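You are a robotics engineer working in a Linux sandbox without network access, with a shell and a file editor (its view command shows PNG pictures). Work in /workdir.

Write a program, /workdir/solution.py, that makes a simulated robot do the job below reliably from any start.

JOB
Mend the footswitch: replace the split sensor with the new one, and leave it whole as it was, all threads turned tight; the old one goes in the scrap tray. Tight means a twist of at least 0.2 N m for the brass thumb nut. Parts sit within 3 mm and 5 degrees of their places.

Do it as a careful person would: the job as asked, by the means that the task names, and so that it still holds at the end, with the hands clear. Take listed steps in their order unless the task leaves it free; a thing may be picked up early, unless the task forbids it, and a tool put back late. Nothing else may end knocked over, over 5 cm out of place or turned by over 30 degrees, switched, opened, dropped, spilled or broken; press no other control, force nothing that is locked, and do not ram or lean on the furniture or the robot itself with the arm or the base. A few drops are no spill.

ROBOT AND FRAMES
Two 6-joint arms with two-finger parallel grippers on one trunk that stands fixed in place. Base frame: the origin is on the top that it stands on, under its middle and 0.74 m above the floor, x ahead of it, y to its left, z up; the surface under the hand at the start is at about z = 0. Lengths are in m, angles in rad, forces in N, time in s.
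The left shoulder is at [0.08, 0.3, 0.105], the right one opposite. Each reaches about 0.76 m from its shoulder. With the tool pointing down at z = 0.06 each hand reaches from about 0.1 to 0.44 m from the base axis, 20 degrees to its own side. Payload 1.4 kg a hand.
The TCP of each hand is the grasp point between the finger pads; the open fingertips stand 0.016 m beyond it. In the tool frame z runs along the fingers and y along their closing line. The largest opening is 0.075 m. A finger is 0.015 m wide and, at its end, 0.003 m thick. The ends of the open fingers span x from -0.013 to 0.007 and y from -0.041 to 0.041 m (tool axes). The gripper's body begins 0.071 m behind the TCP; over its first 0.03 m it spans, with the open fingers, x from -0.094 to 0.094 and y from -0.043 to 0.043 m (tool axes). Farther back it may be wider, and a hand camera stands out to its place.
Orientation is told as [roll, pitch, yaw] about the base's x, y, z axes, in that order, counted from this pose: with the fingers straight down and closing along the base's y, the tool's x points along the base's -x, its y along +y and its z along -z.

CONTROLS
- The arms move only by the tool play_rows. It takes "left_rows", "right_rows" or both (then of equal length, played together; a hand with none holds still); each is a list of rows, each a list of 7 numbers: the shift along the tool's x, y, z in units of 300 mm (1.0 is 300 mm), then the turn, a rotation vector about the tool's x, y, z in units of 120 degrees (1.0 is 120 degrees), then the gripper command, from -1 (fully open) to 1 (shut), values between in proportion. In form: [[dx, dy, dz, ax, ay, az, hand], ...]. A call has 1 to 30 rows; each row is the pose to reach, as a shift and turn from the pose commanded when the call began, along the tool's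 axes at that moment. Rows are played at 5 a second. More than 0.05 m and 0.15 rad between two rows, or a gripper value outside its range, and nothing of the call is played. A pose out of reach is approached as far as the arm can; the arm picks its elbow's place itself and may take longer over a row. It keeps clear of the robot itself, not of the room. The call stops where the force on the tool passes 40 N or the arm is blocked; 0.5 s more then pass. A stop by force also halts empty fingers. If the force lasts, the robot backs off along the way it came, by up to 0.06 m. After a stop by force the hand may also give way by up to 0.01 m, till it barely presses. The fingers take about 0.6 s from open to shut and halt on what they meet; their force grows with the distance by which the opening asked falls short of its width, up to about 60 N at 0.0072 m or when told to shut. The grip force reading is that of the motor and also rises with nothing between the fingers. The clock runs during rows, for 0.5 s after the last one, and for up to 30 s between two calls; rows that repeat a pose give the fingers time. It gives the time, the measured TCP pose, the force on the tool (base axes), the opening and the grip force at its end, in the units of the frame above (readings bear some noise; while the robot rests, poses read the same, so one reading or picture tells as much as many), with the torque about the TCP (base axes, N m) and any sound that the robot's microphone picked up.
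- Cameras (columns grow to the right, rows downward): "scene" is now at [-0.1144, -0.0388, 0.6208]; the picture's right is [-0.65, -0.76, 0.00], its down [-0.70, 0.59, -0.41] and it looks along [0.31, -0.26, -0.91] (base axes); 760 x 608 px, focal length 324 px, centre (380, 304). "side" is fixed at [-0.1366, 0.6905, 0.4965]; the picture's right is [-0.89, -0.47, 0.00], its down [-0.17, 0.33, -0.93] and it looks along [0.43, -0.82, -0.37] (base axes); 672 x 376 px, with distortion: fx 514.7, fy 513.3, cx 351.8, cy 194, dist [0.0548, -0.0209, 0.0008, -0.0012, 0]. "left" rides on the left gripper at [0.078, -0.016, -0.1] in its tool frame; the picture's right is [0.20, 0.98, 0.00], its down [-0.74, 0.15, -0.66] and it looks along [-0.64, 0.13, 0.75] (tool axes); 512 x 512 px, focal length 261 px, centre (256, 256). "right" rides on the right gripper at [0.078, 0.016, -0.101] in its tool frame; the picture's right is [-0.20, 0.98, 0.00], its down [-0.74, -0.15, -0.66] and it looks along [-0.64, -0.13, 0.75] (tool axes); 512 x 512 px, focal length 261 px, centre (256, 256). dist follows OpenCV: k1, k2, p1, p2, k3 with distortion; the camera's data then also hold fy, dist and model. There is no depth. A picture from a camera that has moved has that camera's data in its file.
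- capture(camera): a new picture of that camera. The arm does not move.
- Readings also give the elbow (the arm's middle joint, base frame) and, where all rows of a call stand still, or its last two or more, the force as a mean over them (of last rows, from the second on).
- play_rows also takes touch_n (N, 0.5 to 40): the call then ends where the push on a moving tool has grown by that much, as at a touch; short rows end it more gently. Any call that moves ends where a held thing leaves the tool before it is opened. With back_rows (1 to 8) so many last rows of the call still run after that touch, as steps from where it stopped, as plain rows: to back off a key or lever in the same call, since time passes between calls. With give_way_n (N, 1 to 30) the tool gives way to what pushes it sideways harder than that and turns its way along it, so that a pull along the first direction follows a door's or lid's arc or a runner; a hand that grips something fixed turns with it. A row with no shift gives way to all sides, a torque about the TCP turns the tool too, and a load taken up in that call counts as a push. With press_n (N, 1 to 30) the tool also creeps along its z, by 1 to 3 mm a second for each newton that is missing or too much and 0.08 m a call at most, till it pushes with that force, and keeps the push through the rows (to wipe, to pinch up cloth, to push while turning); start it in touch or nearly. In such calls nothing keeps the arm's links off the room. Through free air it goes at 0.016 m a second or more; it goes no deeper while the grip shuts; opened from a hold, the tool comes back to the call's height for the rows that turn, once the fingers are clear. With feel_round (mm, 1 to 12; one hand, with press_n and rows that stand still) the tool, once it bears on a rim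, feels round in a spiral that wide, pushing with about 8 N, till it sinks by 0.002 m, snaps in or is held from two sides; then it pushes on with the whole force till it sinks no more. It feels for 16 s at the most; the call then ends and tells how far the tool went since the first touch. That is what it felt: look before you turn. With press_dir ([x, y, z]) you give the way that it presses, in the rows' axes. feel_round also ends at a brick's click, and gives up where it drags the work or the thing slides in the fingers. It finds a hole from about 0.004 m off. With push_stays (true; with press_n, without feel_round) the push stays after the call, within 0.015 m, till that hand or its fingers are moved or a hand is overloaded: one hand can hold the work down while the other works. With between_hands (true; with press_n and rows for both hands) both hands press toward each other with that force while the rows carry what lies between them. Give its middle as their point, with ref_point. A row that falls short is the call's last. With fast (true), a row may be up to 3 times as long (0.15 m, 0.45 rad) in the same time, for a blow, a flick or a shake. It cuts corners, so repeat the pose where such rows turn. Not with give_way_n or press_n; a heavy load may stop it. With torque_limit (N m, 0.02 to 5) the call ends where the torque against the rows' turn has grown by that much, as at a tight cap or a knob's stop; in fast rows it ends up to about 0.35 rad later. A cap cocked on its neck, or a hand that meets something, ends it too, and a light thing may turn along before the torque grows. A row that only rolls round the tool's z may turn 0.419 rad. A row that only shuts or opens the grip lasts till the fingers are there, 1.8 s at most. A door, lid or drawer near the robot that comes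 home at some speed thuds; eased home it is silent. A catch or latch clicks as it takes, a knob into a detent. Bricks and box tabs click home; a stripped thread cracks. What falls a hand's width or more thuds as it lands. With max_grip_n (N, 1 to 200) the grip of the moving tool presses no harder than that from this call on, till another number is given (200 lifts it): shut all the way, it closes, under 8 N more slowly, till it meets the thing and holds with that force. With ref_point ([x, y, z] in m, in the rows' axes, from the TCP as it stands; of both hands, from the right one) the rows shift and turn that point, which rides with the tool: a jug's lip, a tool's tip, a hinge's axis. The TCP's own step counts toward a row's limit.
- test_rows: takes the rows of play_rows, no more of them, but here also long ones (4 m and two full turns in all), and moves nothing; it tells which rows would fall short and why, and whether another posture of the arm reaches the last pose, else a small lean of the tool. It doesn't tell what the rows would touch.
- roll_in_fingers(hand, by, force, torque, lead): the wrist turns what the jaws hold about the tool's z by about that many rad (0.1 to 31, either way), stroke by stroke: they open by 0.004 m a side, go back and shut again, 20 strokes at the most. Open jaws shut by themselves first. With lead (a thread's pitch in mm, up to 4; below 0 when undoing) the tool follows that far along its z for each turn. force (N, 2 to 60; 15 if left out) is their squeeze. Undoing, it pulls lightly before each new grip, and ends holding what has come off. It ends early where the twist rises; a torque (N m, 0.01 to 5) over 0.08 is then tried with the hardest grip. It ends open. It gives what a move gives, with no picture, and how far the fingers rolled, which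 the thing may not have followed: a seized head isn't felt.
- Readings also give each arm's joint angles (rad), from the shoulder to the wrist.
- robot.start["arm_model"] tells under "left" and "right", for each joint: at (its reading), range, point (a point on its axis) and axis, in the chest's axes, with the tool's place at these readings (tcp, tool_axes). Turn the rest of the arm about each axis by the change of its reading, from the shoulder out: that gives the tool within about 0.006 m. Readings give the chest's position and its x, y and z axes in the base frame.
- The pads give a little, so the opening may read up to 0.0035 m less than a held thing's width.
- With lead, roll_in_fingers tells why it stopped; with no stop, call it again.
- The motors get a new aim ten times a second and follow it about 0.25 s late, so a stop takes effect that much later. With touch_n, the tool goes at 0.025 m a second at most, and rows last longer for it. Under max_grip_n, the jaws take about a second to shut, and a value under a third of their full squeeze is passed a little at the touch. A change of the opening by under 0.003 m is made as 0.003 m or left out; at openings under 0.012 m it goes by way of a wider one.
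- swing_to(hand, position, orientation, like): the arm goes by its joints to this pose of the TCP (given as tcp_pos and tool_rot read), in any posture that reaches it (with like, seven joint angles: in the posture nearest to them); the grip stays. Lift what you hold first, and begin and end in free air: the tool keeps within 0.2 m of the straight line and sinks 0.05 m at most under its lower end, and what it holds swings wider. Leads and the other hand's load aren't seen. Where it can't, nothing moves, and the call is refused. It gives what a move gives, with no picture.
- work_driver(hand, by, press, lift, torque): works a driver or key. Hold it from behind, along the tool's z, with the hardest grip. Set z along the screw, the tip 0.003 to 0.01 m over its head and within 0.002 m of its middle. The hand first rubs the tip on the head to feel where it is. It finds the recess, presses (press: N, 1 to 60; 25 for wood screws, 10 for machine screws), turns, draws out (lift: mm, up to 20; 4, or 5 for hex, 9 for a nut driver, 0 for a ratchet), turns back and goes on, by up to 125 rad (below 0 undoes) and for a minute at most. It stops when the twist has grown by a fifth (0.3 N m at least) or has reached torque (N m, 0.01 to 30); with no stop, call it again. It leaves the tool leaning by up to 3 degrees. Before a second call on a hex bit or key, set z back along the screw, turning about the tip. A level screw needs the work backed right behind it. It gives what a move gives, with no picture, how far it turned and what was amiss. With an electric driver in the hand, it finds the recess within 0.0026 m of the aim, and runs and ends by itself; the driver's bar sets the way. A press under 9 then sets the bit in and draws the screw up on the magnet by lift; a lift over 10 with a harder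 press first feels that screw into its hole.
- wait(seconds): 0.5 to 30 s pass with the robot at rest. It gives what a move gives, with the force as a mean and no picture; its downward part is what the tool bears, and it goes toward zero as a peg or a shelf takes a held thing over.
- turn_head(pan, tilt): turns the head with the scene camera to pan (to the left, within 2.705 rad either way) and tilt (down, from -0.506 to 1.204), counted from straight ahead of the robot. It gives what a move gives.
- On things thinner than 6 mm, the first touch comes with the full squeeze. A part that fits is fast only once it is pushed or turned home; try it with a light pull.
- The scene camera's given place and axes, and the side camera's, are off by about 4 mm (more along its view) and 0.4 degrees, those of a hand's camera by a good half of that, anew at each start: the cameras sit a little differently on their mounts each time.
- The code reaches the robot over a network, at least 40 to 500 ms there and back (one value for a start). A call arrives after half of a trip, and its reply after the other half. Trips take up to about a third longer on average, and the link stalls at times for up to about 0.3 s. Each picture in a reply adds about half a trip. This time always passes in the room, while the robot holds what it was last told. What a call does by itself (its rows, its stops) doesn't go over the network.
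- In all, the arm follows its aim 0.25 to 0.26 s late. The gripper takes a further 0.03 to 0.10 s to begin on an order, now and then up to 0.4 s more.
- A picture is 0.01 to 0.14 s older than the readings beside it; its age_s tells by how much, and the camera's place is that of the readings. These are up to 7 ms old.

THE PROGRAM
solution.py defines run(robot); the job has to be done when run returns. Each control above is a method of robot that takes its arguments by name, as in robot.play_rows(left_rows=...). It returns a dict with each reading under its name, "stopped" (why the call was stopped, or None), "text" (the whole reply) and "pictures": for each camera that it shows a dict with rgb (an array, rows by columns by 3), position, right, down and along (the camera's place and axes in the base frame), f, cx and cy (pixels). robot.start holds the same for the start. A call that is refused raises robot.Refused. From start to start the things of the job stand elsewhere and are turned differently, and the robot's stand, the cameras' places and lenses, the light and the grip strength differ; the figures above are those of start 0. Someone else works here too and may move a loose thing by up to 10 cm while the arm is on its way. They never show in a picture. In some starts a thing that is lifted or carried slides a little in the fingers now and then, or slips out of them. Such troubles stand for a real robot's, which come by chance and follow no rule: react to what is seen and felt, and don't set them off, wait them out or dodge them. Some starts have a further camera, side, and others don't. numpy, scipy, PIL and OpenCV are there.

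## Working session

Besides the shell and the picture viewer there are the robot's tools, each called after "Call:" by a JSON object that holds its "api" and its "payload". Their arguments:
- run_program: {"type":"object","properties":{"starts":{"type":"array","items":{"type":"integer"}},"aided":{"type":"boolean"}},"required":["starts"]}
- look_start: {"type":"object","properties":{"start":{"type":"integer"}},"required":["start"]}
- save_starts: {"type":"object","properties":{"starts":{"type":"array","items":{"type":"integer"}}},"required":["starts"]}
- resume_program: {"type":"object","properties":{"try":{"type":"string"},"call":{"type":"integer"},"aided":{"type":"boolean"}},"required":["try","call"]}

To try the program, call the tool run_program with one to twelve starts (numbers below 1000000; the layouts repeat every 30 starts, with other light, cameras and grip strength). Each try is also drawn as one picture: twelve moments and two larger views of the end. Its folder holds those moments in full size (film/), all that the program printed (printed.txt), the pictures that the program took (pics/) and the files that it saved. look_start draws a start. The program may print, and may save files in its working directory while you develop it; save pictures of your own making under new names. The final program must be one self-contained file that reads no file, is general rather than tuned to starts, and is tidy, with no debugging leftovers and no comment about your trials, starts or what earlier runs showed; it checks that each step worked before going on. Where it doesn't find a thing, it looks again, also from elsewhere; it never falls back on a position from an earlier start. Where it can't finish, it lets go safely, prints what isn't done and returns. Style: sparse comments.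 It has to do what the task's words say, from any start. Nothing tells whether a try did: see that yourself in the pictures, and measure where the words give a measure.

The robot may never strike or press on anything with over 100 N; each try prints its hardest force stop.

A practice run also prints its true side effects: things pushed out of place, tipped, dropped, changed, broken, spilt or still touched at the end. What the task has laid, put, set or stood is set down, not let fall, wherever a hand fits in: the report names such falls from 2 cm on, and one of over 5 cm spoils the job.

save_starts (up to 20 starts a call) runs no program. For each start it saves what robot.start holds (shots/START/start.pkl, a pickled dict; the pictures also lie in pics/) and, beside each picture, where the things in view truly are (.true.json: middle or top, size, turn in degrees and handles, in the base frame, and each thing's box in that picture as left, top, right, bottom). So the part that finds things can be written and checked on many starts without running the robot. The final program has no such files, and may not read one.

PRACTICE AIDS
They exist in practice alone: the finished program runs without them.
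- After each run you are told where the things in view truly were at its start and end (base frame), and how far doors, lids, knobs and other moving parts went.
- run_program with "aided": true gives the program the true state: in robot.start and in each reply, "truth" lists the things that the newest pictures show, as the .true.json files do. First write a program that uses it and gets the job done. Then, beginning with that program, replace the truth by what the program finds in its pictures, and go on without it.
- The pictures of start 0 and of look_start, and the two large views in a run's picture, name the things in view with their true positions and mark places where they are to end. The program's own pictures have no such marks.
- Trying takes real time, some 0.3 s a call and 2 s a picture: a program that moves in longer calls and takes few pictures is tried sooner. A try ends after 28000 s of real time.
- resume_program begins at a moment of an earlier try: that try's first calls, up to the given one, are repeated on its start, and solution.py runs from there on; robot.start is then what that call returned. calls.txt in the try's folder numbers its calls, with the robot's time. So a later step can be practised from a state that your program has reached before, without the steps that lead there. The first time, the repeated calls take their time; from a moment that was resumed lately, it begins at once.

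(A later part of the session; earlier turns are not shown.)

```bash
cd /workdir; cat src/d_arm.py; cat src/dev.py
```

```text
# ---------------------------------------------------------------- an arm with its camera

class Arm:
    """One arm. Poses are true ones in the mount's frame; the joints' errors are learnt by eye."""

    FRICTION = np.array([0.0055, 0.007, 0.007, 0.004, 0.005, 0.0055])
    PLAY = np.array([0.003, 0.002, 0.002, 0.003, 0.003, 0.003])

    def __init__(self, robot, hand, things):
        self.robot, self.hand, self.things, self.mount = robot, hand, things, np.eye(4)
        model = robot.start["arm_model"][hand]
        chest = np.array(robot.start["chest position"])
        self.moving = [i for i, axis in enumerate(model["axis"]) if any(axis)]
        self.home, self.limits, self.points, self.axes = (
            np.array(model[key], float)[self.moving] for key in ("at", "range", "point", "axis"))
        self.points += chest
        self.axes /= norm(self.axes, axis=1, keepdims=True)
        self.tool = pose(Rotation.from_matrix(np.array(model["tool_axes"]).T).as_matrix(), model["tcp"] + chest)
        self.read(robot.start)
        self.aim = self.q.copy()
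        self.opening, self.load, self.held = OPEN, None, None
        self.woken = self.sighted = False
        self.eye = inv(self.fk(self.q)) @ Picture(robot.start["pictures"][hand]).pose
        # Unknowns: six joint offsets, the mount's x, y and yaw, and six joints' play at present.
        self.errors = np.zeros(15)
        self.spread = np.diag(np.r_[[0.04] * 6, 0.01, 0.01, 0.03, self.PLAY] ** 2)
        self.seen_at = self.q.copy()

    def fk(self, q, jacobian=False):
        T, axes, points = np.eye(4), [], []
        for axis, point, angle in zip(self.axes, self.points, q - self.home):
            axes.append(T[:3, :3] @ axis)
            points.append(apply(T, point))
            R = rodrigues(axis * angle)
            T = T @ pose(R, point - R @ point)
        T = T @ self.tool
        if jacobian:
            return T, np.c_[np.cross(axes, T[:3, 3] - points), axes].T
        return T

    def ik(self, T, q):
        """Joint angles near q for a pose in the base frame, or None."""
        for _ in range(40):
            now, J = self.fk(q, True)
            miss = np.r_[T[:3, 3] - now[:3, 3], untwist(pose(T[:3, :3] @ now[:3, :3].T))[3:]]
            if abs(miss).max() < 2e-6:
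                return q
            step = np.linalg.solve(J.T @ J + 1e-6 * np.eye(6), J.T @ miss)
            q = q + step / max(1, abs(step).max() / 0.4)
        return None

    def read(self, reply):
        self.reply = reply
        turn = Rotation.from_euler("xyz", reply[self.hand + "_tool_rot"]).as_matrix() @ DOWN
        rough = np.array(reply[self.hand + "_joint angles"])[self.moving]
        q = self.ik(pose(turn, reply[self.hand + "_tcp_pos"]), rough)
        self.q = rough if q is None else q
        self.width = reply[self.hand + "_width"]
        return reply

    def base(self, errors=None):
        """The mount's frame in the base frame."""
        e = self.errors if errors is None else errors
        return self.mount @ level(e[6], e[7], 0, e[8])

    def where(self, q=None, errors=None):
        e = self.errors if errors is None else errors
        return inv(self.base(e)) @ self.fk((self.q if q is None else q) + e[:6] + e[9:])

    def joints_for(self, T, margin=0.03):
        """The readings at which the tool truly is at T, or None if it is out of reach."""
        T = self.base() @ T
        out = self.outward(T[:3, 3] - 0.044 * T[:3, 0])
        azimuth = np.arctan2(out[1], out[0])
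        roll = wrap(heading(T) - azimuth) * np.sign(self.axes[5, 2])
        q = self.ik(T, np.array([azimuth * self.axes[0, 2], 0.3, 1.6, 1.2, 1.57, roll]))
        if q is None:
            return None
        q = q - self.errors[:6] - self.errors[9:]
        return q if (q > self.limits[:, 0] + margin).all() and (q < self.limits[:, 1] - margin).all() else None

    def play(self, path, widths=None, **options):
        """Commands these joint angles, one row for each, with one opening or one for each row."""
        widths = np.broadcast_to(self.opening if widths is None else widths, len(path))
        origin = inv(self.fk(self.aim))
        steps = [untwist(origin @ self.fk(q)) for q in path]
        rows = [np.r_[s[:3] / 0.3, s[3:] / np.radians(120), 1 - 2 * w / OPEN].tolist() for s, w in zip(steps, widths)]
        reply = self.read(self.robot.play_rows(**{self.hand + "_rows": rows}, **options))
        self.aim, self.opening = path[-1].copy(), widths[-1]
        halted = reply["stopped"] or any("out of reach" in key for key in reply)
        note("play", self, len(rows), options)  # dev
        if halted:
            self.restart()
        if self.load and not self.grips():
            raise Mishap("the %s slipped out" % self.load.name)
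        if halted:
            raise Mishap("the %s arm was stopped" % self.hand)

    def restart(self):
        """After a stop the commanded pose is unknown, so the arm is told to be where it is."""
        self.aim = self.q.copy()
        with contextlib.suppress(self.robot.Refused):
            self.read(self.robot.swing_to(
                hand=self.hand, position=self.reply[self.hand + "_tcp_pos"],
                orientation=self.reply[self.hand + "_tool_rot"], like=self.reply[self.hand + "_joint angles"]))
            note("play", self, 0, "restart")  # dev

    def against_friction(self, path, insist=False):
        """Leads each joint by its friction in the way that it last has to go; with insist, by its lag if that is more."""
        led, at, way = [], self.q, np.zeros(6)
        for q in path:
            moves = abs(q - at) > 0.0015
            way, at = np.where(moves, np.sign(q - at), way), np.where(moves, q, at)
            led.append(q + way * np.clip(insist * way * (self.aim - self.q), self.FRICTION, 0.02))
        return led

    def move(self, T, opening=None, pace=0.03, insist=False):
        """Moves to the true pose T by at most pace a row, in a straight line unless that passes the arm's foot."""
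        goal = self.joints_for(T, margin=-0.06)
        if goal is None:
            raise Mishap("a pose is out of the %s arm's reach" % self.hand)
        a, b = self.fk(self.aim), self.fk(goal)
        turn = (goal - self.aim)[[0, 5]] @ np.sign(self.axes[[0, 5], 2])
        turn += wrap(heading(b) - heading(a) - turn)
        tilt = untwist(inv(level(0, 0, 0, turn) @ a) @ b)[3:]
        count = int(np.ceil(max(1, norm(b[:3, 3] - a[:3, 3]) / pace, (abs(turn) + norm(tilt)) / 0.12)))
        nearest = min(norm(self.outward(a[:3, 3])), norm(self.outward(b[:3, 3])), 0.18)
        path, q = [], self.aim
        for s in np.arange(1, count + 1) / count:
            R = rodrigues([0, 0, s * turn]) @ a[:3, :3] @ rodrigues(s * tilt)
            point = a[:3, 3] + s * (b[:3, 3] - a[:3, 3])
            point[:2] += self.outward(point) * max(0, nearest / norm(self.outward(point)) - 1)
            q = self.ik(pose(R, point), q)
            if q is None:
                raise Mishap("a path is out of the %s arm's reach" % self.hand)
            q = np.clip(q, self.limits[:, 0] + 0.01, self.limits[:, 1] - 0.01)
            path.append(q)
        path = self.against_friction(path, insist)
        for k in range(0, count, 28):
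            self.play(path[k:k + 28], opening)

    def travel(self, T, opening=None):
        """Goes to T over whatever stands on the mount."""
        now = self.where()
        if apart(now, T) > 0.008 or abs(wrap(heading(now) - heading(T))) > 0.15:
            height = 0.078
            if self.load:
                height = CARRY + now[2, 3] - apply(now @ self.held, self.load.ends)[:, 2].min()
            self.rise(height)
            if T[2, 3] < height - 0.003:
                self.move(raised(T, height), opening)
        self.move(T, opening, pace=0.03 if apart(self.where(), T) > 0.008 else 0.015)

    def hover(self, T, opening=None):
        """Goes to T, over the mount, and makes sure of it by a look."""
        for _ in range(3):
            self.travel(T, opening)
            picture = self.look()
            if picture.mounted and apart(self.where(), T) < 0.008:
                return picture
        raise Mishap("the %s hand has lost sight of the footswitch" % self.hand)

    def rise(self, height=0.08):
        now = self.where()
        if now[2, 3] < height - 0.003:
            self.move(raised(now, height), pace=0.012)

    def outward(self, point):
        """The level way from the arm's foot to a point of the base frame."""
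        return point[:2] - self.points[0, :2]

    def reaches(self, T):
        """Whether the hand gets to T, and over it, and keeps clear of the arm's foot."""
        tool = self.base() @ T
        out = self.outward(tool[:3, 3])
        turn = abs(wrap(heading(tool) - np.arctan2(out[1], out[0])))
        if norm(out) < 0.128 + 0.016 * turn or norm(self.outward((tool @ self.eye)[:3, 3])) < 0.096:
            return False
        return all(self.joints_for(raised(T, z), margin=0.06) is not None for z in (T[2, 3], 0.08))

    def rest_pose(self, radius=0.22):
        """The hand drawn in towards its shoulder, on the side away from the other arm."""
        x, y, _ = self.points[0]
        azimuth = np.sign(y) * 0.3
        return inv(self.base()) @ downward(x + radius * np.cos(azimuth), y + radius * np.sin(azimuth), 0.125, azimuth)

    def yaw_range(self, y):
        """How far the hand can be turned either way over the stud at y."""
        out = self.outward(apply(self.base(), [0, y, 0]))
        middle = np.arctan2(out[1], out[0]) - heading(self.base())
        ends = []
        for way in (-1, 1):
            turn = 1.0
            while turn < 2.2 and self.joints_for(downward(0, y, 0.055, middle + way * (turn + 0.05)), 0.05) is not None:
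                turn += 0.05
            ends.append(middle + way * turn)
        return ends

    def arc(self, y, z0, z1, yaw0, yaw1):
        """Joint angles that turn the hand about the stud at y, easing in and out."""
        count = int(np.ceil(abs(yaw1 - yaw0) / 0.42)) + 1
        steps = np.minimum(1, np.minimum(np.arange(count) + 1, count - np.arange(count)) / 2)
        path = [self.joints_for(downward(0, y, z0 + s * (z1 - z0), yaw0 + s * (yaw1 - yaw0)), margin=0.02)
                for s in np.cumsum(steps) / steps.sum()]
        if any(q is None for q in path):
            raise Mishap("the %s hand cannot turn there" % self.hand)
        return path

    def way_back(self, y, z, yaw0, yaw1):
        """Joint angles that turn the open hand back round a nut, hopping over the bar."""
        high = z + 0.0035
        return self.arc(y, z, high, yaw0, yaw0) + self.arc(y, high, high, yaw0, yaw1) + self.arc(y, high, z, yaw1, yaw1)

    def stroke(self, y, z0, z1, yaw0, yaw1, squeeze, back=True):
        """Grips a nut and turns it; with back, lets go and turns the hand back."""
        path = self.arc(y, z0, z1, yaw0, yaw1)
        count = len(path)
        path = self.against_friction(path + (self.way_back(y, z1, yaw1, yaw0) if back else []))
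        path = [self.aim] + path[:count] + [path[count - 1]] * 2 * back + path[count:]
        self.play(path, [squeeze if k <= count + 1 else CLEAR for k in range(len(path))], fast=True)
        if apart(self.where(), shift(0, y)) > 0.007 or (back and abs(self.twist()) > 0.35):
            raise Mishap("the %s hand caught on something" % self.hand)

    def twist(self):
        return self.reply[self.hand + "_ft_torque"][2]

    def pull(self):
        return -self.reply[self.hand + "_wrist_force"][2]

    def grip(self, opening):
        self.play([self.aim], opening)

    def grips(self):
        return self.reply[self.hand + "_gripper_force"] > 4 and self.width > self.opening + 0.0007

    def take(self, part, T):
        """Notes that the shut fingers hold a part that lay at T."""
        if not self.grips() or abs(self.width + 0.0015 - part.width) > 0.0028:
            raise Mishap("the fingers missed the %s" % part.name)
        picture = self.look()
        lay = inv(self.where() @ inv(part.hold)) @ T
        self.load = part
        self.held = inv(part.hold) @ twist([0, lay[1, 3], lay[2, 3], np.arctan2(-lay[1, 2], lay[2, 2]), 0, 0])
        return self.see_load(picture, (0.001, 0.002, 0.0003, 0.003, 0.003, 0) if part.round else
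                             (0.001, 0.002, 0.001, 0.01, 0.01, 0.01))

    def see_load(self, picture, loose=(0.0005, 0.001, 0.0001, 0.001, 0.001, 0.002)):
        """Measures how the part lies in the fingers, and gives its pose. While it is carried it may have slid."""
        part, tool = self.load, self.where()
        T, share = refine(picture, tool @ self.held, loose, part.stages(5, 3, 2, 2))
        if T[2, 3] > CARRY - 0.006:
            slid, better = refine(picture, tool @ self.held, (0.001, 0.003 if part.round else 0.005, 0.004, 0.1, 0.01, 0.01),
                                  part.stages(14, 9, 5, 3, 2, 2))
            if better > share + 0.15:
                T, share = slid, better
        if share > 0.35:
            self.held = inv(tool) @ T
        note("  held", inv(part.hold @ self.held), round(share, 2), tool @ self.held)  # dev
        return tool @ self.held

    def let_go(self):
        """Opens the fingers and gives the place of what they held."""
        part, T = self.load, self.where() @ self.held
        self.load = None
        self.grip(part.width + 0.013)
        return T

    def snap(self):
        picture = Picture(self.robot.capture(camera=self.hand)["pictures"][self.hand])
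        to_camera = inv(self.eye)
        picture.pose = self.where() @ self.eye
        picture.cover(to_camera, HAND_BODY)
        for side in (1, -1):
            corners = finger_outline(self.width, side)
            picture.cover(to_camera, corners[:5])
            root = corners[5] + [0, 0.02 * side, -0.03]
            picture.cover(to_camera, [corners[0], corners[4], corners[5], root, root - [0, 0.035 * side, 0]])
        return picture

    def calibrate_eye(self):
        """Finds the camera's true place on the hand from the outline of the open fingers."""
        picture = Picture(self.robot.capture(camera=self.hand)["pictures"][self.hand])
        outlines = [Edges(finger_outline(self.width, side)[::-side], "dark", 3, step=0.002, closed=False)
                    for side in (1, -1)]
        x, _, good, seen = fit(picture, lambda x: inv(self.eye @ twist(x)), np.diag(np.repeat([0.003, 0.003], 3) ** 2),
                               [(outlines, reach) for reach in (14, 9, 5, 3, 2, 2)])
        note("eye", x, good, seen)  # dev
        if good > 0.5 * seen:
            self.eye = self.eye @ twist(x)
        return good > 0.5 * seen

    def learn(self, picture, stages, T=np.eye(4), loose=(0,) * 6, moved=None):
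        """Corrects the arm's errors by a part that lies within loose of T. Gives the part's pose, or None.

        moved is the mount's rough pose, if it is not where it was thought to be.
        """
        start = np.zeros(21)
        if moved is not None:
            start[6:9] = *moved[:2, 3], heading(moved)
        turned = abs(self.q - self.seen_at)
        drift = np.r_[[0.004 * norm(turned)] * 6, [0.0002 + norm(start[6:8]) + 0.2 * abs(start[8])] * 3,
                      self.PLAY * (0.3 + np.minimum(1, turned / 0.006))]
        drift[8] *= 4
        spread = block_diag(self.spread + np.diag(drift ** 2), np.diag(np.maximum(loose, 1e-6) ** 2))

        def place(x):
            return inv(self.where(errors=self.errors + x[:15]) @ self.eye) @ T @ twist(x[15:])

        # Few edges tell the place along the mount, so the fit is begun from three.
        fits = [fit(picture, place, spread, stages, start + along * np.eye(21)[7]) for along in (0, 0.006, -0.006)]
        x, spread, good, seen = max(fits, key=lambda f: f[2] - 0.3 * f[0] @ np.linalg.solve(spread, f[0]))
        note("sight", self, x[:15], good, seen)  # dev
        across = sum(picture.matches(place(x), edges.only(abs(edges.along[:, 0]) > 0.9)) for edges in stages[-1][0])
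        if good < max(40, 0.4 * seen) or (moved is not None and (good < 0.55 * seen or across < 12)):
            return None
        self.errors += x[:15]
        self.spread, self.seen_at = spread[:15, :15], self.q.copy()
        picture.pose = self.where() @ self.eye
        return T @ twist(x[15:])

    def solids(self, but=None):
        """The parts of the job as boxes, where they are thought to be."""
        places = {**self.things, self.load: self.where() @ self.held} if self.load else self.things
        return [(T, box) for part, T in places.items() if T is not None and part not in (but, TRAY) for box in part.boxes]

    def look(self):
        """Takes a picture and, where it shows the mount, corrects the arm's errors by it."""
        picture = self.snap()
        hidden = picture.hidden.copy()
        if self.load:
            picture.cover(inv(self.eye) @ self.held, self.load.corners, 3)

        def sight(*reaches, moved=None):
            eye = apply(inv(shift() if moved is None else moved), picture.pose[:3, 3])
            patch, label, plate, box = (edges.seen_from(eye, self.solids()) for edges in (LABEL_PATCH, *MOUNT.edges))
            stages = [([patch, box][:1 + (reach <= 10)], reach) for reach in reaches]
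            stages += [([label, box], 6)] + [([label, plate, box], reach) for reach in (3, 2, 2)]
            return self.learn(picture, stages, moved=moved) is not None

        if norm(self.q - self.seen_at) > 0.5:
            picture.mounted = self.sighted and (sight(16, 10) or sight() or sight(40, 25, 15, 10))
        else:
            picture.mounted = self.sighted and (sight() or sight(16, 10) or sight(40, 25, 15, 10))
        if not picture.mounted:
            T, share = spot(picture, BARE_MOUNT, (0, 0, 0), 0.13, np.radians(np.arange(-44, 45, 4)))
            picture.mounted = share > 0.25 and sight(40, 25, 15, 10, moved=T)
        self.sighted |= picture.mounted
        picture.hidden = hidden
        keep(self, picture)  # dev
        return picture

import pickle, os
np.set_printoptions(precision=2, suppress=True, linewidth=200)
KEPT = []
import builtins
_log = open('log.txt', 'w')
def print(*a):
    builtins.print(*a, file=_log, flush=True)
    if str(a[0]).startswith(('MISHAP', 'Stopped', 'The hands')): builtins.print(*a)
def fmt(T):
    e = Rotation.from_matrix(T[:3, :3] @ (DOWN if T[2, 2] < 0 else np.eye(3))).as_euler('xyz')
    return '[%.1f %.1f %.1f|%.1f %.1f %.1f]' % (*(T[:3, 3] * 1000), *np.degrees(e))
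def note(kind, *a):
    if kind == 'MISHAP':
        import traceback; print('MISHAP', *a); print(traceback.format_exc()[-500:])
    elif kind == 'play':
        s = a[0]; r = s.reply
        print('  %.0fs play' % r['time'], s.hand[0], a[1], a[2] or '', fmt(s.where()), 'aim-q', ((s.aim - s.q) * 1000).round(), 'w%.1f' % (s.width * 1000), 'F', r[s.hand + '_wrist_force'], 'M', r[s.hand + '_ft_torque'][2], 'G', r[s.hand + '_gripper_force'], r['stopped'] or '', extra(r))
    elif kind == 'sight':
        s = a[0]; print('  sight', fmt(s.where(errors=s.errors + a[1])), 'was', fmt(s.where()), a[2:])
    else:
        print(kind, *[fmt(x) if isinstance(x, np.ndarray) and x.shape == (4, 4) else x * 1000 if isinstance(x, np.ndarray) else x for x in a])
def extra(r):
    return [l for l in r['text'].split('\n') if not l.startswith(('time', 'left_', 'right_', 'chest', 'head pan', 'left joints allow', 'right joints allow'))] or ''
def keep(arm, picture):
    n = len(KEPT); KEPT.append(n)
    os.makedirs('k', exist_ok=True)
    pickle.dump(dict(rgb=picture.rgb.astype(np.uint8), pose=picture.pose, eye=arm.eye, q=arm.q, width=arm.width, errors=arm.errors.copy(), hand=arm.hand, time=arm.reply['time'], mounted=picture.mounted, hidden=picture.hidden, f=picture.f, truth=getattr(arm.robot, 'last_truth', None), base=arm.base(), at={p.name: T for p, T in arm.things.items()}, held=arm.held, load=arm.load and arm.load.name), open('k%03d.pkl' % n, 'wb'))
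    print('  pic', n, truths(arm))
def truths(arm):
    out = []
    for t in getattr(arm.robot, 'last_truth', []):
        if t['name'] in ('sensor', 'split sensor', 'red pressure bar', 'brass thumb nut', 'sensor mount') and (t['foot_top_z'][1] > 0.05 or t['tilt']):
            out.append('%s %s yaw %s tilt %s z %s' % (t['name'], t['centre'], t['yaw'], t['tilt'], t['foot_top_z']))
    return '; '.join(out)
def truth(robot, reply, name):
    return [t for t in reply['truth'] if t['name'] == name]

class Counting:
    def __init__(self, robot, n=0):
        self._r, self.n = robot, n
    def __getattr__(self, name):
        a = getattr(self._r, name)
        if not callable(a) or name == 'Refused':
            return a
        def f(**k):
            self.n += 1
            r = a(**k)
            if 'truth' in r: self.last_truth = r['truth']
            return r
        return f
import time as _time
_T0 = _time.time()
SHORT = dict(zip(["find the footswitch", "take off the left nut", "take off the right nut", "take off the bar", "scrap the split sensor", "fit the new sensor", "put back the bar", "put back and tighten the left nut", "put back and tighten the right nut"], "survey undo0 undo1 baroff scrap new baron nut0 nut1".split()))
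def checkpoint(job, name):
    name = SHORT.get(name, name)
    arms = [{k: v for k, v in a.__dict__.items() if k not in ('robot', 'things')} for a in job.arms]
    for a in arms: a['load'] = a['load'] and a['load'].name
    for a in arms: a['reply'] = {k: v for k, v in a['reply'].items() if k != 'pictures'}
    pickle.dump(({p.name: T for p, T in job.at.items()}, job.head, arms, job.robot.n), open('cp_%s.pkl' % name, 'wb'))
    print('=== checkpoint', name, 'call', job.robot.n, 'sim', max(a['reply']['time'] for a in arms), 'real %.0f' % (_time.time() - _T0))
    return name == STOP
def restore(robot, path):
    at, head, arms, n = pickle.load(open(path, 'rb'))
    parts = {p.name: p for p in (*NUTS, BAR, NEW, OLD, TRAY)}
    job = Job.__new__(Job); job.robot = Counting(robot, n); job.arms = []; job.head = head
    job.at = {parts[k]: T for k, T in at.items()}
    for a in arms:
        arm = Arm.__new__(Arm); arm.__dict__.update(a); arm.robot = job.robot; arm.things = job.at; arm.load = parts.get(a['load']); job.arms.append(arm)
    job.arm = job.arms[0]
    return job
def dev_begin(job, robot, steps):
    if RESUME:
        return restore(robot, '/workdir/runs/%s/cp_%s.pkl' % RESUME), steps[[SHORT[s[0]] for s in steps].index(RESUME[1]) + 1:]
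    return Job(Counting(robot)), steps
```

```bash
cd /workdir; cat src/a_geo.py src/b_edges.py src/c_parts.py; cat lg.sh
```

```text
import contextlib
import copy
import itertools

import cv2
import numpy as np
from scipy.linalg import block_diag
from scipy.ndimage import gaussian_filter1d, map_coordinates
from scipy.spatial.transform import Rotation

inv = np.linalg.inv
norm = np.linalg.norm
DOWN = np.diag([-1.0, 1.0, -1.0])


class Trouble(Exception):
    """A step could not be done."""


class Mishap(Trouble):
    """A step went wrong, but can be begun again."""


# ---------------------------------------------------------------- poses

def pose(turn=None, at=(0, 0, 0)):
    T = np.eye(4)
    if turn is not None:
        T[:3, :3] = turn
    T[:3, 3] = at
    return T


def shift(x=0.0, y=0.0, z=0.0):
    return pose(None, (x, y, z))


def rodrigues(vector):
    return cv2.Rodrigues(np.array(vector, float))[0]


def level(x, y, z, yaw=0.0):
    return pose(rodrigues([0, 0, yaw]), (x, y, z))


def downward(x, y, z, yaw=0.0):
    return level(x, y, z, yaw) @ pose(DOWN)


def twist(x):
    return pose(rodrigues(x[3:]), x[:3])


def untwist(T):
    return np.r_[T[:3, 3], Rotation.from_matrix(T[:3, :3]).as_rotvec()]


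def apply(T, points):
    return np.asarray(points) @ T[:3, :3].T + T[:3, 3]


def heading(T):
    """Yaw of an upright part or of a tool that points down."""
    return np.arctan2(-T[0, 1], T[1, 1])


def wrap(angle, period=2 * np.pi):
    return (angle + period / 2) % period - period / 2


def lean(T):
    return np.arccos(min(1.0, abs(T[2, 2])))


def flattened(T, z):
    return level(T[0, 3], T[1, 3], z, heading(T))


def raised(T, z):
    return shift(z=z - T[2, 3]) @ T


def apart(A, B):
    return norm(A[:2, 3] - B[:2, 3])


def gap(solids, points):
    """How far points lie outside of boxes, each given by the pose of its foot, half its width and length, and its height."""
    return np.min([(abs(apply(inv(T), points) - (0, 0, height / 2)) - (x, y, height / 2)).max(-1)
                   for T, (x, y, height) in solids], axis=0)


# ---------------------------------------------------------------- pictures

def ramp(value, low, high):
    return np.clip((value - low) / (high - low), 0, 1)


COLOURS = {
    "blue": lambda r, g, b: ramp(b / r, 1.1, 1.5) * ramp(b / g, 1.05, 1.2),
    "red": lambda r, g, b: ramp(r / g, 1.7, 2.6) * ramp(g / b, 0.75, 0.95),
    "yellow": lambda r, g, b: ramp(g / b, 1.9, 2.7) * ramp(g / r, 0.45, 0.6),
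    "green": lambda r, g, b: ramp(g / r, 0.86, 0.96) * ramp(g / np.sqrt(r * b), 1.13, 1.22) * ramp(g / b, 1.15, 1.3)}


class Picture:
    """A camera picture with the colour channels in which the parts' edges show."""

    def __init__(self, data):
        self.f = data["f"]
        self.centre = np.array([data["cx"], data["cy"]]) - 0.5
        axes = np.array([data["right"], data["down"], data["along"]]).T
        self.pose = pose(Rotation.from_matrix(axes).as_matrix(), data["position"])
        self.rgb = np.asarray(data["rgb"], np.float32)
        self.size = np.array(self.rgb.shape[1::-1])
        self.hidden = np.zeros(self.rgb.shape[:2], np.uint8)
        r, g, b = self.planes = cv2.split(self.rgb)
        total = r + g + b + 20
        blue = ((b - r) / total > 0.1).astype(np.uint8)
        patch = cv2.morphologyEx(blue, cv2.MORPH_CLOSE, np.ones((13, 13), np.uint8))
        self.channel = {
            "blue": b - r, "patch": cv2.GaussianBlur(patch * np.float32(100), (0, 0), 1),
            "bluish": 300 * (b - r) / total, "reddish": 300 * (r - g) / total, "greenish": 300 * (g - r) / total,
            "yellowish": 300 * (g - b) / total, "light": total / 3, "dark": -self.rgb.max(2)}

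    def project(self, T, points):
        v = apply(T, points)
        return v[..., :2] / np.maximum(v[..., 2:], 1e-3) * self.f + self.centre

    def sample(self, image, u):
        return map_coordinates(image, [u[..., 1], u[..., 0]], order=1, mode="nearest")

    def shows(self, u):
        inside = ((u > 3) & (u < self.size - 4)).all(-1)
        return inside & (self.sample(self.hidden, u) == 0)

    def cover(self, T, points, margin=5):
        """Marks the outline of these points as hidden."""
        if apply(T, points)[:, 2].min() < 0.01:
            return
        hull = cv2.convexHull(np.clip(self.project(T, points), -2000, 2000).astype(np.int32))
        cv2.fillPoly(self.hidden, [hull], 255)
        cv2.polylines(self.hidden, [hull], True, 255, margin)

    def top_view(self, points, colour):
        """How much each of these places shows of a colour, and whether it is in view."""
        u = self.project(inv(self.pose), points)
        r, g, b = (self.sample(image, u) + 5 for image in self.planes)
        seen = self.shows(u)
        return COLOURS[colour](r, g, b) * seen, seen

    def find_edges(self, T, edges, reach):
        """Looks across each point of an outline for its edge: model points, pixels, normals."""
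        points, along = edges.points, edges.along
        if edges.side:
            outward = np.cross(along, [0, 0, 1])
            facing = ((inv(T)[:3, 3] - points) * outward).sum(1) * edges.side > 0
            points, along = points[facing], along[facing]
        u = self.project(T, points)
        seen = self.shows(u)
        points, u = points[seen], u[seen]
        t = self.project(T, points + 1e-4 * along[seen]) - u
        t /= norm(t, axis=1, keepdims=True) + 1e-12
        n = np.c_[-t[:, 1], t[:, 0]]
        s = np.arange(-reach - 3, reach + 3.01, 0.5)
        grid = u[:, None] + s[None, :, None] * n[:, None]

        def fall(image):
            profile = sum(self.sample(image, grid + k * t[:, None]) for k in (-1, 0, 1)) / 3
            return -2 * gaussian_filter1d(profile, 1.4, axis=1, order=1)

        rows = np.arange(len(u))
        slope = change = norm([fall(image) for image in self.planes], axis=0)
        if edges.channel != "any":
            slope = fall(self.channel[edges.channel])
        best = np.argmax(slope[:, 6:-6] * (1 - 0.3 * (s[6:-6] / reach) ** 2), 1) + 6
        strong = (slope[rows, best] > edges.contrast) & (slope[rows, best] >= np.maximum(slope[rows, best - 1], slope[rows, best + 1]))
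        if edges.channel.endswith("ish"):
            # Blur shifts the edge of a colour ratio towards its darker side.
            slope = change
            best = np.argmax(change * (abs(s - s[best, None]) <= 2) * (1 - 0.1 * (s - s[best, None]) ** 2), 1)
        a, b, c = (slope[rows, best + k] for k in (-1, 0, 1))
        offset = s[best] + 0.5 * np.clip(0.5 * (a - c) / np.minimum(a - 2 * b + c, -1e-6), -1, 1)
        found = u + offset[:, None] * n
        good = strong & self.shows(found)
        return points[good], found[good], n[good], len(u)

    def matches(self, T, edges):
        """How many points of an outline lie on an edge."""
        points, pixels, normals, _ = self.find_edges(T, edges, 2)
        return (abs(((self.project(T, points) - pixels) * normals).sum(1)) < 0.7).sum()


class Edges:
    """Points on an outline that has more of a colour channel to its left than to its right.

    With side 1 only the stretch that faces the camera counts, with -1 the one turned away.
    """

    def __init__(self, corners, channel, contrast=5, side=0, step=0.003, closed=True):
        corners = np.array(corners, float)
        points, along = [], []
        for a, b in zip(corners, np.roll(corners, -1, 0) if closed else corners[1:]):
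            count = max(1, round(norm((b - a) / step)))
            points += [a + (b - a) * (k + 0.5) / count for k in range(count)]
            along += [(b - a) / norm(b - a)] * count
        self.points, self.along = np.array(points), np.array(along)
        self.channel, self.contrast, self.side = channel, contrast, side

    def seen_from(self, eye, solids):
        """The outline without the points that these solids hide."""
        rays = self.points[:, None] + (eye - self.points)[:, None] * np.linspace(0, 0.7, 60)[:, None]
        return self.only(gap(solids, rays).min(1) > 0.0015)

    def only(self, chosen):
        part = copy.copy(self)
        part.points, part.along = self.points[chosen], self.along[chosen]
        return part


def rectangle(x0, x1, y0, y1, z):
    return [(x0, y0, z), (x1, y0, z), (x1, y1, z), (x0, y1, z)]


def circle(radius, z, count=40, x=0.0, y=0.0):
    a = np.arange(count) * 2 * np.pi / count
    radius /= np.cos(np.pi / count)
    return np.c_[x + radius * np.cos(a), y + radius * np.sin(a), np.full(count, z)]


def silhouette(outline, height, channel, contrast=8, **options):
    """The edges of an upright solid on this outline: its top's far ones and its foot's near ones."""
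    return [Edges(np.add(outline, (0, 0, height)), channel, contrast, side=-1, **options),
            Edges(outline, channel, contrast, side=1, **options)]


def fit(picture, place, spread, stages, start=None):
    """Fits outlines to a picture.

    place(x) is the part's pose in the camera for the unknowns x, whose prior covariance is spread;
    stages lists (outlines, reach in pixels). Gives x, its covariance, and how many points
    lie on an edge and how many were in view.
    """
    prior = inv(spread)
    x = np.zeros(len(prior)) if start is None else np.array(start, float)
    for outlines, reach in stages:
        found = [picture.find_edges(place(x), edges, reach) for edges in outlines]
        points, pixels, normals = (np.concatenate([f[k] for f in found]) for k in range(3))
        scale = max(0.4, reach / 4)

        def miss(x):
            return ((picture.project(place(x), points) - pixels) * normals).sum(1)

        r = miss(x)
        J = np.array([(miss(x + 1e-5 * d) - r) / 1e-5 for d in np.eye(len(x))]).T
        for k in range(5):
            weight = 1 / (1 + (r / (scale * (3 if k == 0 else 1))) ** 2) ** 2 / (2 * scale) ** 2
            information = J.T @ (J * weight[:, None]) + prior
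            x = x - np.linalg.solve(information, J.T @ (weight * r) + prior @ x)
            r = miss(x)
    return x, inv(information), int((abs(r) < 0.7).sum()), sum(f[3] for f in found)


def refine(picture, T, loose, stages):
    """A part's pose, fitted from T, which is off by about loose along and about its axes."""
    view = inv(picture.pose) @ T
    x, _, good, seen = fit(picture, lambda x: view @ twist(x), np.diag(np.maximum(loose, 1e-6) ** 2), stages)
    note("  refine", T @ twist(x), good, seen)  # dev
    return T @ twist(x), good / max(seen, 12)


def spot(picture, part, around, radius, yaws=None):
    """Where a part's colours fit best within radius of a place: its pose, and about the share of it that shows."""
    cell = 0.002 if radius < 0.2 else 0.004 if part.size[1] > 0.09 else 0.003
    half = int((max(part.size[:2]) + 0.025) / cell)
    count = int(radius / cell) + half
    x, y = np.meshgrid(*[np.arange(-count, count + 1) * cell] * 2, indexing="ij")
    near = (np.hypot(x, y) <= radius) * (1 - np.minimum(np.hypot(x, y), 0.1))
    kx, ky = (v[count - half:count + half + 1, count - half:count + half + 1] for v in (x, y))
    maps = []
    for colour, (_, _, z), _ in part.patches:
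        points = np.stack([x, y, np.full_like(x, z)], -1) + around
        maps.append(np.array(picture.top_view(points, colour), np.float32))
    best, found = 0, None
    for yaw in part.yaws if yaws is None else yaws:
        u, v = kx * np.cos(yaw) + ky * np.sin(yaw), ky * np.cos(yaw) - kx * np.sin(yaw)
        score, area = 0, 0
        for (shown, seen), (_, middle, sizes) in zip(maps, part.patches):
            if len(sizes) == 1:
                outside = np.hypot(u, v) - sizes[0]
            else:
                outside = np.maximum(abs(u - middle[0]) - sizes[0], abs(v - middle[1]) - sizes[1])
            inside = ramp(outside, cell / 2, -cell / 2)
            around_it = ramp(outside, 0.005, 0.014) * (outside < 0.022)
            weight = 1.2 * inside + 0.3 * ramp(outside, 0.012, -0.004) - 0.5 * around_it
            score = score + cv2.filter2D(shown, -1, weight) - cv2.filter2D(seen, -1, 0.5 * inside)
            area += inside.sum()
        k = np.unravel_index(np.argmax(score * near), score.shape)
        if score[k] / area > best:
            best, found = score[k] / area, level(x[k] + around[0], y[k] + around[1], around[2], yaw)
    note("  spot", part.name, found, round(best, 2))  # dev
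    return found, best


# ---------------------------------------------------------------- the parts, in their own frames

class Part:
    """A part with its origin under its middle and its length along y.

    size is half its width, half its length and its height; a patch is a colour, a middle and half sizes.
    The hand takes it with the TCP at grasp and its camera towards y; there the part is width wide,
    and the fingers are told to shut to squeeze.
    """

    def __init__(self, name, size, patches, edges=(), rough=None, boxes=None, grasp=(0, 0, 0), width=0, squeeze=0,
                 turn=np.pi):
        self.name, self.size, self.patches, self.width, self.squeeze = name, size, patches, width, squeeze
        self.boxes = boxes or [size]
        self.edges, self.rough = list(edges), list(edges if rough is None else rough)
        self.hold = downward(*grasp, -np.pi / 2)
        self.round = not turn
        self.offsets = (0,) if self.round else [y - grasp[1] for y in (grasp[1], 0.025, -0.025, 0.045, -0.045)]
        self.yaws = [0.0] if self.round else np.arange(0, turn, np.radians(4))
        self.corners = np.array([(x, y, z) for x in (-1, 1) for y in (-1, 1) for z in (0, 1)]) * size
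        self.ends = np.array([(0, size[1], 0), (0, -size[1], 0)]) * (not self.round)

    def stages(self, *reaches):
        return [(self.rough if reach > 3 else self.edges, reach) for reach in reaches]


STUDS = (0.097, -0.097)
PLATE_TOP, SEAT, CRADLE_TOP, BAR_REST, NUT_REST, NUT_FREE, STUD_TOP = 0.0102, 0.011, 0.019, 0.027, 0.032, 0.0385, 0.043
TRAY_FLOOR, CARRY, PITCH = 0.004, 0.048, 0.001
OPEN, CLEAR, HARD = 0.075, 0.038, 0.0185
NUT_GRASP, TIGHT = 0.02, 0.36

LABEL = rectangle(-0.0509, -0.025, -0.1199, 0.1199, 0.0115)
MOUNT = Part(
    "mount", (0.055, 0.13, 0.04),
    [("blue", (-0.038, 0, 0.0115), (0.013, 0.12)), ("red", (0, 0, 0.033), (0.013, 0.112))],
    edges=[Edges(LABEL, "blue", 6, step=(0.0015, 0.003, 1)),
           Edges(rectangle(-0.0549, 0.0549, -0.1299, 0.1299, PLATE_TOP), "bluish", 3, side=-1),
           Edges(rectangle(0.0322, 0.0498, -0.0139, 0.0139, 0.0201), "light", 5, step=(0.0012, 0.002, 1))],
    turn=2 * np.pi)
BARE_MOUNT = Part("mount", MOUNT.size, MOUNT.patches[:1])
LABEL_PATCH = Edges(LABEL, "patch", 10)

NUT_TOP = [Edges(circle(0.00335, 0.014, 16), "dark", 2), Edges(circle(0.0125, 0.014), "dark", 3, side=1)]
NUTS = [Part(
    name, (0.0132, 0.0132, 0.014), [("yellow", (0, 0, 0.009), (0.0132,))],
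    edges=NUT_TOP + silhouette(circle(0.013, 0.0016), 0.0124, "any", 6),
    rough=NUT_TOP + silhouette(circle(0.013, 0.0016), 0.0124, "yellowish", 3),
    grasp=(0, 0, NUT_GRASP), width=0.0264, squeeze=0.0232, turn=0) for name in ("left nut", "right nut")]
STUDS_OF = dict(zip(NUTS, STUDS))

BAR = Part(
    "bar", (0.013, 0.112, 0.019), [("red", (0, 0, 0.005), (0.013, 0.112))],
    edges=silhouette(rectangle(-0.0129, 0.0129, -0.1119, 0.1119, 0), 0.005, "reddish")
    + [edges for y in STUDS for edges in silhouette(circle(0.0039, 0, 20, y=y)[::-1], 0.005, "reddish", 5)],
    boxes=[(0.013, 0.112, 0.005), (0.006, 0.05, 0.019)], grasp=(0, 0.028, 0.0255), width=0.012, squeeze=0.005)

NEW = Part(
    "new sensor", (0.01, 0.075, 0.016), [("blue", (0, 0, 0.012), (0.01, 0.0665))],
    edges=[edges for s in (1, -1) for edges in (
        *silhouette([(0.01 * s, -0.064 * s, 0), (0.01 * s, 0.064 * s, 0)], 0.016, "bluish", closed=False),
        Edges([(0.009 * s, 0.0665 * s, 0.016), (-0.009 * s, 0.0665 * s, 0.016)], "blue", 6, step=0.001, closed=False))],
    grasp=(0, 0, 0.0195), width=0.02, squeeze=0.015)

OLD = Part(
    "split sensor", (0.01, 0.075, 0.016), [("green", (0, y, 0.015), (0.01, 0.0035)) for y in (0.07, -0.07)],
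    edges=[Edges(rectangle(-0.01, 0.01, y - 0.0035, y + 0.0035, 0.016), "greenish", 3, step=0.001) for y in (0.07, -0.07)],
    grasp=(0, 0, 0.0195), width=0.02, squeeze=0.015)

TRAY = Part("tray", (0.05, 0.1, 0.028), [("yellow", (0, 0, 0.024), (0.05, 0.1))])

# The mount's plate, cradle, junction box and studs.
FIXTURES = [(shift(), (0.055, 0.13, 0.0115)), (shift(), (0.0145, 0.105, CRADLE_TOP)), (shift(0.041), (0.009, 0.014, 0.02)),
            *[(shift(0, y), (0.003, 0.003, STUD_TOP)) for y in STUDS]]

FINGER = np.array([(-0.0571, 0.0028, -0.04), (-0.0095, 0, 0.0139), (0.0047, 0, 0.0157),
                   (0.0047, 0.003, 0.0157), (0.0045, 0.0079, -0.0109), (0.0046, 0.0184, -0.036)])
HAND_BODY = [(x, y, z) for x in (-0.085, 0.012) for y in (-0.06, 0.06) for z in (-0.066, -0.1)]


def finger_outline(width, side):
    return (FINGER + [0, width / 2, 0]) * [1, side, 1]


def finger_points(width):
    return np.array([(x, side * (width / 2 + y), 0.016 - back)
                     for back in np.arange(0, 0.046, 0.005) for side in (1, -1) for y in (0, 0.003 + 0.22 * back)
                     for x in np.linspace(-0.008 - 0.88 * back, 0.005, 6)])
#!/bin/bash
# usage: lg.sh RUN [from-regex] [lines] : compact log
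sed -n "/${2:-.}/,\$p" runs/$1/log.txt | grep -v "^  refine\|^  sight\|^  pic [0-9]* $\|^    \|^  File\|^Traceback\|^$" | sed 's/aim-q \[[^]]*\] //; s/ play / /; s/{.fast.: True}/fast/' | cut -c1-${W:-190} | head -${3:-80}
```

```bash
cd /workdir; ./lg.sh 021_start138 "checkpoint undo0" 110; grep -n "checkpoint" runs/021_start138/log.txt
```

```text
=== checkpoint undo0 call 35 sim 103.9 real 185
  109s l 24  [-1.2 -98.2 80.7|0.3 -0.0 174.9] w38.9 F [-0.6, 3.3, -0.8] M 0.01 G 0.1  
  111s l 3  [-0.2 -97.1 52.8|-0.1 -0.1 175.2] w38.9 F [-0.5, 0.5, 0.3] M 0.0 G 0.2  
  118s l 29 fast [0.5 -96.1 49.3|-0.4 -0.2 175.0] w37.8 F [0.3, -0.9, 0.5] M 0.03 G 0.0  
  125s l 29 fast [0.5 -95.8 50.4|-0.3 -0.0 175.1] w37.4 F [-0.4, -0.2, -0.3] M 0.05 G 0.1  
  132s l 29 fast [0.3 -94.9 48.7|-0.5 -0.2 175.2] w37.8 F [-1.2, 1.2, 0.9] M 0.04 G 0.1  
  139s l 29 fast [1.2 -95.6 51.0|-0.5 -0.2 175.0] w37.8 F [-0.4, -1.2, 0.7] M -0.02 G 0.1  
  146s l 29 fast [0.4 -96.8 51.8|-0.3 -0.2 175.0] w37.8 F [-0.9, -0.3, 1.0] M -0.01 G 0.1  
  153s l 29 fast [0.5 -95.7 52.5|-0.5 -0.2 175.0] w38.2 F [0.3, -1.2, 0.7] M 0.0 G 0.0  
  160s l 29 fast [-0.5 -96.1 53.0|-0.5 -0.0 174.9] w37.8 F [0.6, -2.3, 0.2] M 0.01 G 0.0  
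  167s l 29 fast [-0.9 -95.7 52.2|-0.5 -0.4 174.9] w37.8 F [0.2, -1.3, 0.8] M 0.07 G 0.1  
  174s l 29 fast [0.9 -96.2 54.3|-0.6 0.1 174.9] w38.2 F [-0.3, -1.7, 0.7] M 0.0 G 0.1  
  181s l 29 fast [-2.0 -96.2 54.2|-0.5 -0.5 175.1] w37.4 F [-0.3, -0.8, 0.1] M 0.03 G 0.1  
  188s l 29 fast [0.1 -95.8 55.6|-0.6 0.1 174.9] w38.5 F [-0.4, 0.0, -0.8] M 0.04 G 0.0  
  190s l 29 fast [2.2 -113.4 58.6|-1.0 -4.1 -70.8] w21.6 F [-0.6, 1.4, -1.5] M -0.08 G 0.1 stopped in row 7 (left hand): the held thing left the tool; the commanded pose is now the measured 
  191s l 0 restart [2.2 -115.9 58.6|-1.1 -4.7 -70.7] w21.6 F [0.3, -0.2, 0.0] M -0.02 G 0.1  
MISHAP the left arm was stopped
<run_path>.Mishap: the left arm was stopped
  192s l 2  [1.4 -115.2 76.6|-1.1 -4.2 -70.8] w37.4 F [0.8, -1.1, -1.4] M -0.01 G 0.0  
  197s l 19  [0.5 -96.5 78.1|-0.3 -0.2 175.0] w37.4 F [-0.1, -2.2, 0.6] M 0.01 G 0.1  
  pic 14 brass thumb nut [0.207, -0.037, 0.045] yaw -41.0 tilt 0 z [0.038, 0.052]
  198s l 3  [-1.7 -97.7 58.8|0.3 -0.3 175.0] w37.4 F [0.1, -0.3, 1.3] M 0.02 G 0.1  
  pic 15 brass thumb nut [0.207, -0.037, 0.045] yaw -41.0 tilt 0 z [0.038, 0.052]
  206s l 29 fast [1.5 -96.7 56.3|-0.6 0.3 175.2] w37.4 F [-0.3, -0.4, 1.1] M 0.02 G 0.1  
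  208s l 29 fast [3.6 -112.8 57.7|-0.7 -3.9 -70.4] w21.6 F [-0.9, 0.2, 0.4] M -0.04 G 0.1 stopped in row 7 (left hand): the held thing left the tool; the commanded pose is now the measured o
  209s l 0 restart [3.8 -115.8 57.7|-0.8 -4.6 -70.5] w21.6 F [0.0, -0.4, -0.2] M -0.02 G 0.1  
MISHAP the left arm was stopped
<run_path>.Mishap: the left arm was stopped
  210s l 2  [4.3 -115.8 79.2|-0.9 -4.3 -70.5] w37.8 F [1.2, -2.9, 0.5] M 0.02 G 0.0  
  215s l 19  [0.6 -96.0 79.0|-0.1 0.1 175.1] w37.8 F [-0.5, -2.1, 0.8] M 0.0 G 0.0  
  pic 16 brass thumb nut [0.207, -0.037, 0.045] yaw -41.0 tilt 0 z [0.038, 0.052]
  216s l 3  [-1.1 -96.6 57.2|0.0 0.0 175.1] w37.8 F [0.4, -0.5, 1.1] M 0.0 G 0.0  
  pic 17 brass thumb nut [0.207, -0.037, 0.045] yaw -41.0 tilt 0 z [0.038, 0.052]
  220s l 29 fast [4.0 -116.6 58.2|-0.6 -4.7 -70.7] w21.6 F [-0.6, 0.2, 1.4] M -0.01 G 0.1 stopped in row 7 (left hand): the held thing left the tool; the commanded pose is now the measured o
  220s l 0 restart [3.7 -115.8 58.0|-0.6 -4.5 -70.7] w21.6 F [-0.9, 2.7, -1.0] M 0.0 G 0.0  
MISHAP the left arm was stopped
<run_path>.Mishap: the left arm was stopped
  221s l 2  [3.3 -115.8 78.6|-0.7 -4.2 -70.7] w37.4 F [-1.0, 1.5, -1.9] M 0.02 G 0.0  
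  226s l 19  [0.6 -96.4 78.7|-0.2 0.0 175.5] w37.4 F [0.3, -2.4, -0.7] M 0.03 G 0.0  
  pic 18 brass thumb nut [0.207, -0.037, 0.045] yaw -41.0 tilt 0 z [0.038, 0.052]
  228s l 3  [-0.6 -96.5 57.1|-0.3 -0.0 175.1] w37.4 F [-0.2, -0.2, 1.1] M -0.05 G 0.2  
  pic 19 brass thumb nut [0.207, -0.037, 0.045] yaw -41.0 tilt 0 z [0.038, 0.052]
  231s l 29 fast [3.7 -116.8 58.2|-0.8 -4.9 -70.4] w22.0 F [-0.2, -0.2, -0.5] M -0.01 G 0.0 stopped in row 7 (left hand): the held thing left the tool; the commanded pose is now the measured
  232s l 0 restart [3.2 -116.1 58.3|-0.8 -4.7 -70.5] w22.0 F [-0.9, 2.1, -0.2] M 0.02 G 0.2  
MISHAP the left arm was stopped
<run_path>.Mishap: the left arm was stopped
  233s l 2  [3.1 -114.1 76.4|-0.9 -4.0 -70.5] w38.2 F [-0.8, 0.0, -1.4] M 0.0 G 0.1  
  237s l 19  [0.4 -95.9 77.8|-0.2 -0.0 175.2] w38.2 F [0.3, -2.6, 0.2] M 0.03 G 0.0  
  pic 20 brass thumb nut [0.207, -0.037, 0.045] yaw -41.0 tilt 0 z [0.038, 0.052]
  239s l 3  [-0.4 -97.1 57.8|0.0 0.2 175.3] w38.2 F [0.7, 1.4, 1.3] M -0.03 G 0.1  
  pic 21 brass thumb nut [0.207, -0.037, 0.045] yaw -41.0 tilt 0 z [0.038, 0.052]
  242s l 29 fast [3.5 -112.6 58.7|-0.6 -4.0 -70.5] w23.4 F [-0.2, -0.5, 0.8] M -0.01 G 3.0 stopped in row 7 (left hand): the held thing left the tool; the commanded pose is now the measured 
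  242s l 0 restart [4.4 -115.0 58.6|-0.5 -4.6 -70.7] w23.8 F [-0.1, 0.1, 0.4] M -0.01 G 0.1  
MISHAP the left arm was stopped
<run_path>.Mishap: the left arm was stopped
  244s l 2  [5.2 -115.0 78.6|-0.5 -4.3 -70.6] w37.8 F [-0.2, 0.1, -0.9] M 0.01 G 0.0  
  248s l 19  [0.0 -96.3 78.6|-0.2 -0.1 175.0] w37.8 F [1.2, -4.1, 1.1] M 0.01 G 0.0  
  pic 22 brass thumb nut [0.207, -0.037, 0.045] yaw -41.0 tilt 0 z [0.038, 0.052]
  250s l 3  [-0.2 -96.1 58.1|0.1 0.0 175.4] w37.8 F [0.1, -0.4, -0.4] M 0.04 G 0.1  
  pic 23 brass thumb nut [0.207, -0.037, 0.045] yaw -41.0 tilt 0 z [0.038, 0.052]
  253s l 29 fast [4.2 -109.5 58.1|-0.3 -3.2 -70.6] w24.1 F [-0.5, 2.0, -1.0] M -0.05 G 0.4 stopped in row 7 (left hand): the held thing left the tool; the commanded pose is now the measured 
  254s l 0 restart [5.0 -111.8 58.2|-0.1 -3.7 -70.6] w24.1 F [0.8, 0.7, 0.3] M 0.0 G 0.0  
MISHAP the left arm was stopped
<run_path>.Mishap: the left arm was stopped
  255s l 2  [4.6 -111.1 77.6|-0.1 -3.2 -70.8] w38.2 F [1.4, -0.8, -1.6] M 0.0 G 0.1  
  259s l 18  [1.9 -96.1 78.4|-0.3 -0.0 175.2] w38.2 F [0.0, -1.0, 0.1] M 0.03 G 0.0  
  pic 24 brass thumb nut [0.207, -0.037, 0.045] yaw -41.0 tilt 0 z [0.038, 0.052]
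  261s l 3  [0.2 -97.4 58.7|0.2 0.2 175.3] w38.2 F [0.3, 0.7, 0.5] M -0.04 G 0.1  
  pic 25 brass thumb nut [0.207, -0.037, 0.045] yaw -41.0 tilt 0 z [0.038, 0.052]
  265s l 29 fast [12.3 -106.4 55.0|-0.7 -3.3 -31.7] w21.2 F [0.4, -0.5, -0.3] M 0.03 G 0.0 stopped in row 9 (left hand): the held thing left the tool; the commanded pose is now the measured 
  266s l 0 restart [12.7 -106.3 54.9|-0.7 -3.3 -31.6] w21.2 F [-1.0, 0.3, -0.6] M -0.06 G 0.0  
MISHAP the left arm was stopped
<run_path>.Mishap: the left arm was stopped
  267s l 3  [13.1 -106.1 78.0|-0.5 -2.9 -31.5] w38.5 F [-0.1, -0.4, -1.1] M 0.01 G 0.0  
  272s l 24  [0.1 -96.2 77.6|-0.3 -0.2 175.1] w38.5 F [0.9, -3.7, 0.9] M 0.07 G 0.1  
  pic 26 brass thumb nut [0.207, -0.037, 0.045] yaw -41.0 tilt 0 z [0.038, 0.052]
  274s l 3  [-1.2 -97.4 56.9|-0.1 0.1 175.0] w38.5 F [-0.2, -2.2, 1.2] M -0.01 G 0.0  
  pic 27 brass thumb nut [0.207, -0.037, 0.045] yaw -41.0 tilt 0 z [0.038, 0.052]
  277s l 29 fast [2.7 -111.8 57.5|-0.7 -3.7 -74.2] w22.0 F [0.1, -1.4, -0.1] M -0.08 G 0.1 stopped in row 7 (left hand): the held thing left the tool; the commanded pose is now the measured 
  278s l 0 restart [3.1 -114.3 57.4|-0.8 -4.3 -74.1] w22.0 F [0.6, -0.1, -0.6] M 0.0 G 0.1  
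MISHAP the left arm was stopped
<run_path>.Mishap: the left arm was stopped
Stopped: the left arm was stopped. Not done: take off the right nut; take off the bar; scrap the split sensor; fit the new sensor; put back the bar; put back and tighten the left nut; put ba
  279s l 2  [3.6 -114.7 79.2|-0.8 -4.1 -74.2] w37.8 F [-1.2, 0.5, -0.6] M -0.01 G 0.1  
  282s l 15  [69.2 306.0 124.2|-0.1 -0.1 17.5] w74.9 F [-2.0, -0.6, -2.6] M -0.01 G 0.0  
16:=== checkpoint survey call 8 sim 17.0 real 33
63:=== checkpoint undo0 call 35 sim 103.9 real 185
```

```bash
cd /workdir; sed -n 34,66p runs/021_start138/calls.txt | cut -c1-120; cat buildx.sh; cat src/x8.py
```

```text
34 102.2 s play_rows
35 103.9 s play_rows
36 109.4 s play_rows
37 109.5 s capture
38 111.0 s play_rows
39 111.1 s capture
40 118.2 s play_rows
41 125.0 s play_rows
42 125.1 s capture
43 132.2 s play_rows
44 139.1 s play_rows
45 145.9 s play_rows
46 152.8 s play_rows
47 152.9 s capture
48 160.2 s play_rows
49 167.1 s play_rows
50 173.9 s play_rows
51 180.9 s play_rows
52 188.0 s play_rows
53 190.4 s play_rows
54 191.2 s swing_to
55 192.2 s play_rows
56 196.7 s play_rows
57 196.8 s capture
58 198.3 s play_rows
59 198.5 s capture
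60 205.9 s play_rows
61 208.4 s play_rows
62 209.2 s swing_to
63 210.3 s play_rows
64 214.8 s play_rows
65 214.9 s capture
66 216.5 s play_rows
#!/bin/bash
cd /workdir
{ cat src/a_geo.py src/b_edges.py src/c_parts.py src/d_arm.py src/dev.py; echo "RESUME = None; STOP = ''"; cat src/e_job.py src/$1.py; } > solution.py
python3 -m py_compile solution.py; date

def run(robot):
    import re
    arm = Arm(robot, 'left', np.eye(4))
    print(arm.points, arm.axes, arm.limits, fmt(arm.tool))
    arm.move(arm.rest_pose())
    x0, y0, _ = arm.points[0]
    origin = inv(arm.fk(arm.aim))
    first = True
    for az in (0.6, -0.3):
      for tilt in (0, 0.35, -0.35) if az > 0 else (0,):
        for z in (0.0195, 0.045, 0.066, 0.085, 0.115):
            out = []
            for turn in (-2.0, -1.5, -1.0, -0.5, 0, 0.5, 1.0, 1.5, 2.0):
                rs = np.arange(0.22, 0.045, -0.006)
                Ts = [downward(x0 + r * np.cos(az), y0 + r * np.sin(az), z, az + turn) @ twist([0, 0, 0, 0, tilt, 0]) for r in rs]
                rows = [np.r_[s[:3] / 0.3, s[3:] / np.radians(120), -1].tolist() for s in (untwist(origin @ T) for T in Ts)]
                try:
                    r = robot.test_rows(left_rows=rows)
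                except robot.Refused as e:
                    print(e); out.append('ref'); continue
                if first: print(r); first = False
                m = re.search(r'rows? (\d+)', r['text'])
                own = next((int(1000 * r_) for r_, T in zip(rs, Ts) if arm.joints_for(T) is None), 0)
                out.append('%3d%s/%3d' % (1000 * rs[int(m.group(1)) - 1], 'b' if 'body' in r['text'] else 'o', own) if m else '  - /%3d' % own)
            print('az', az, 'tilt %5.2f' % tilt, 'z %.3f' % z, ' '.join(out))
```

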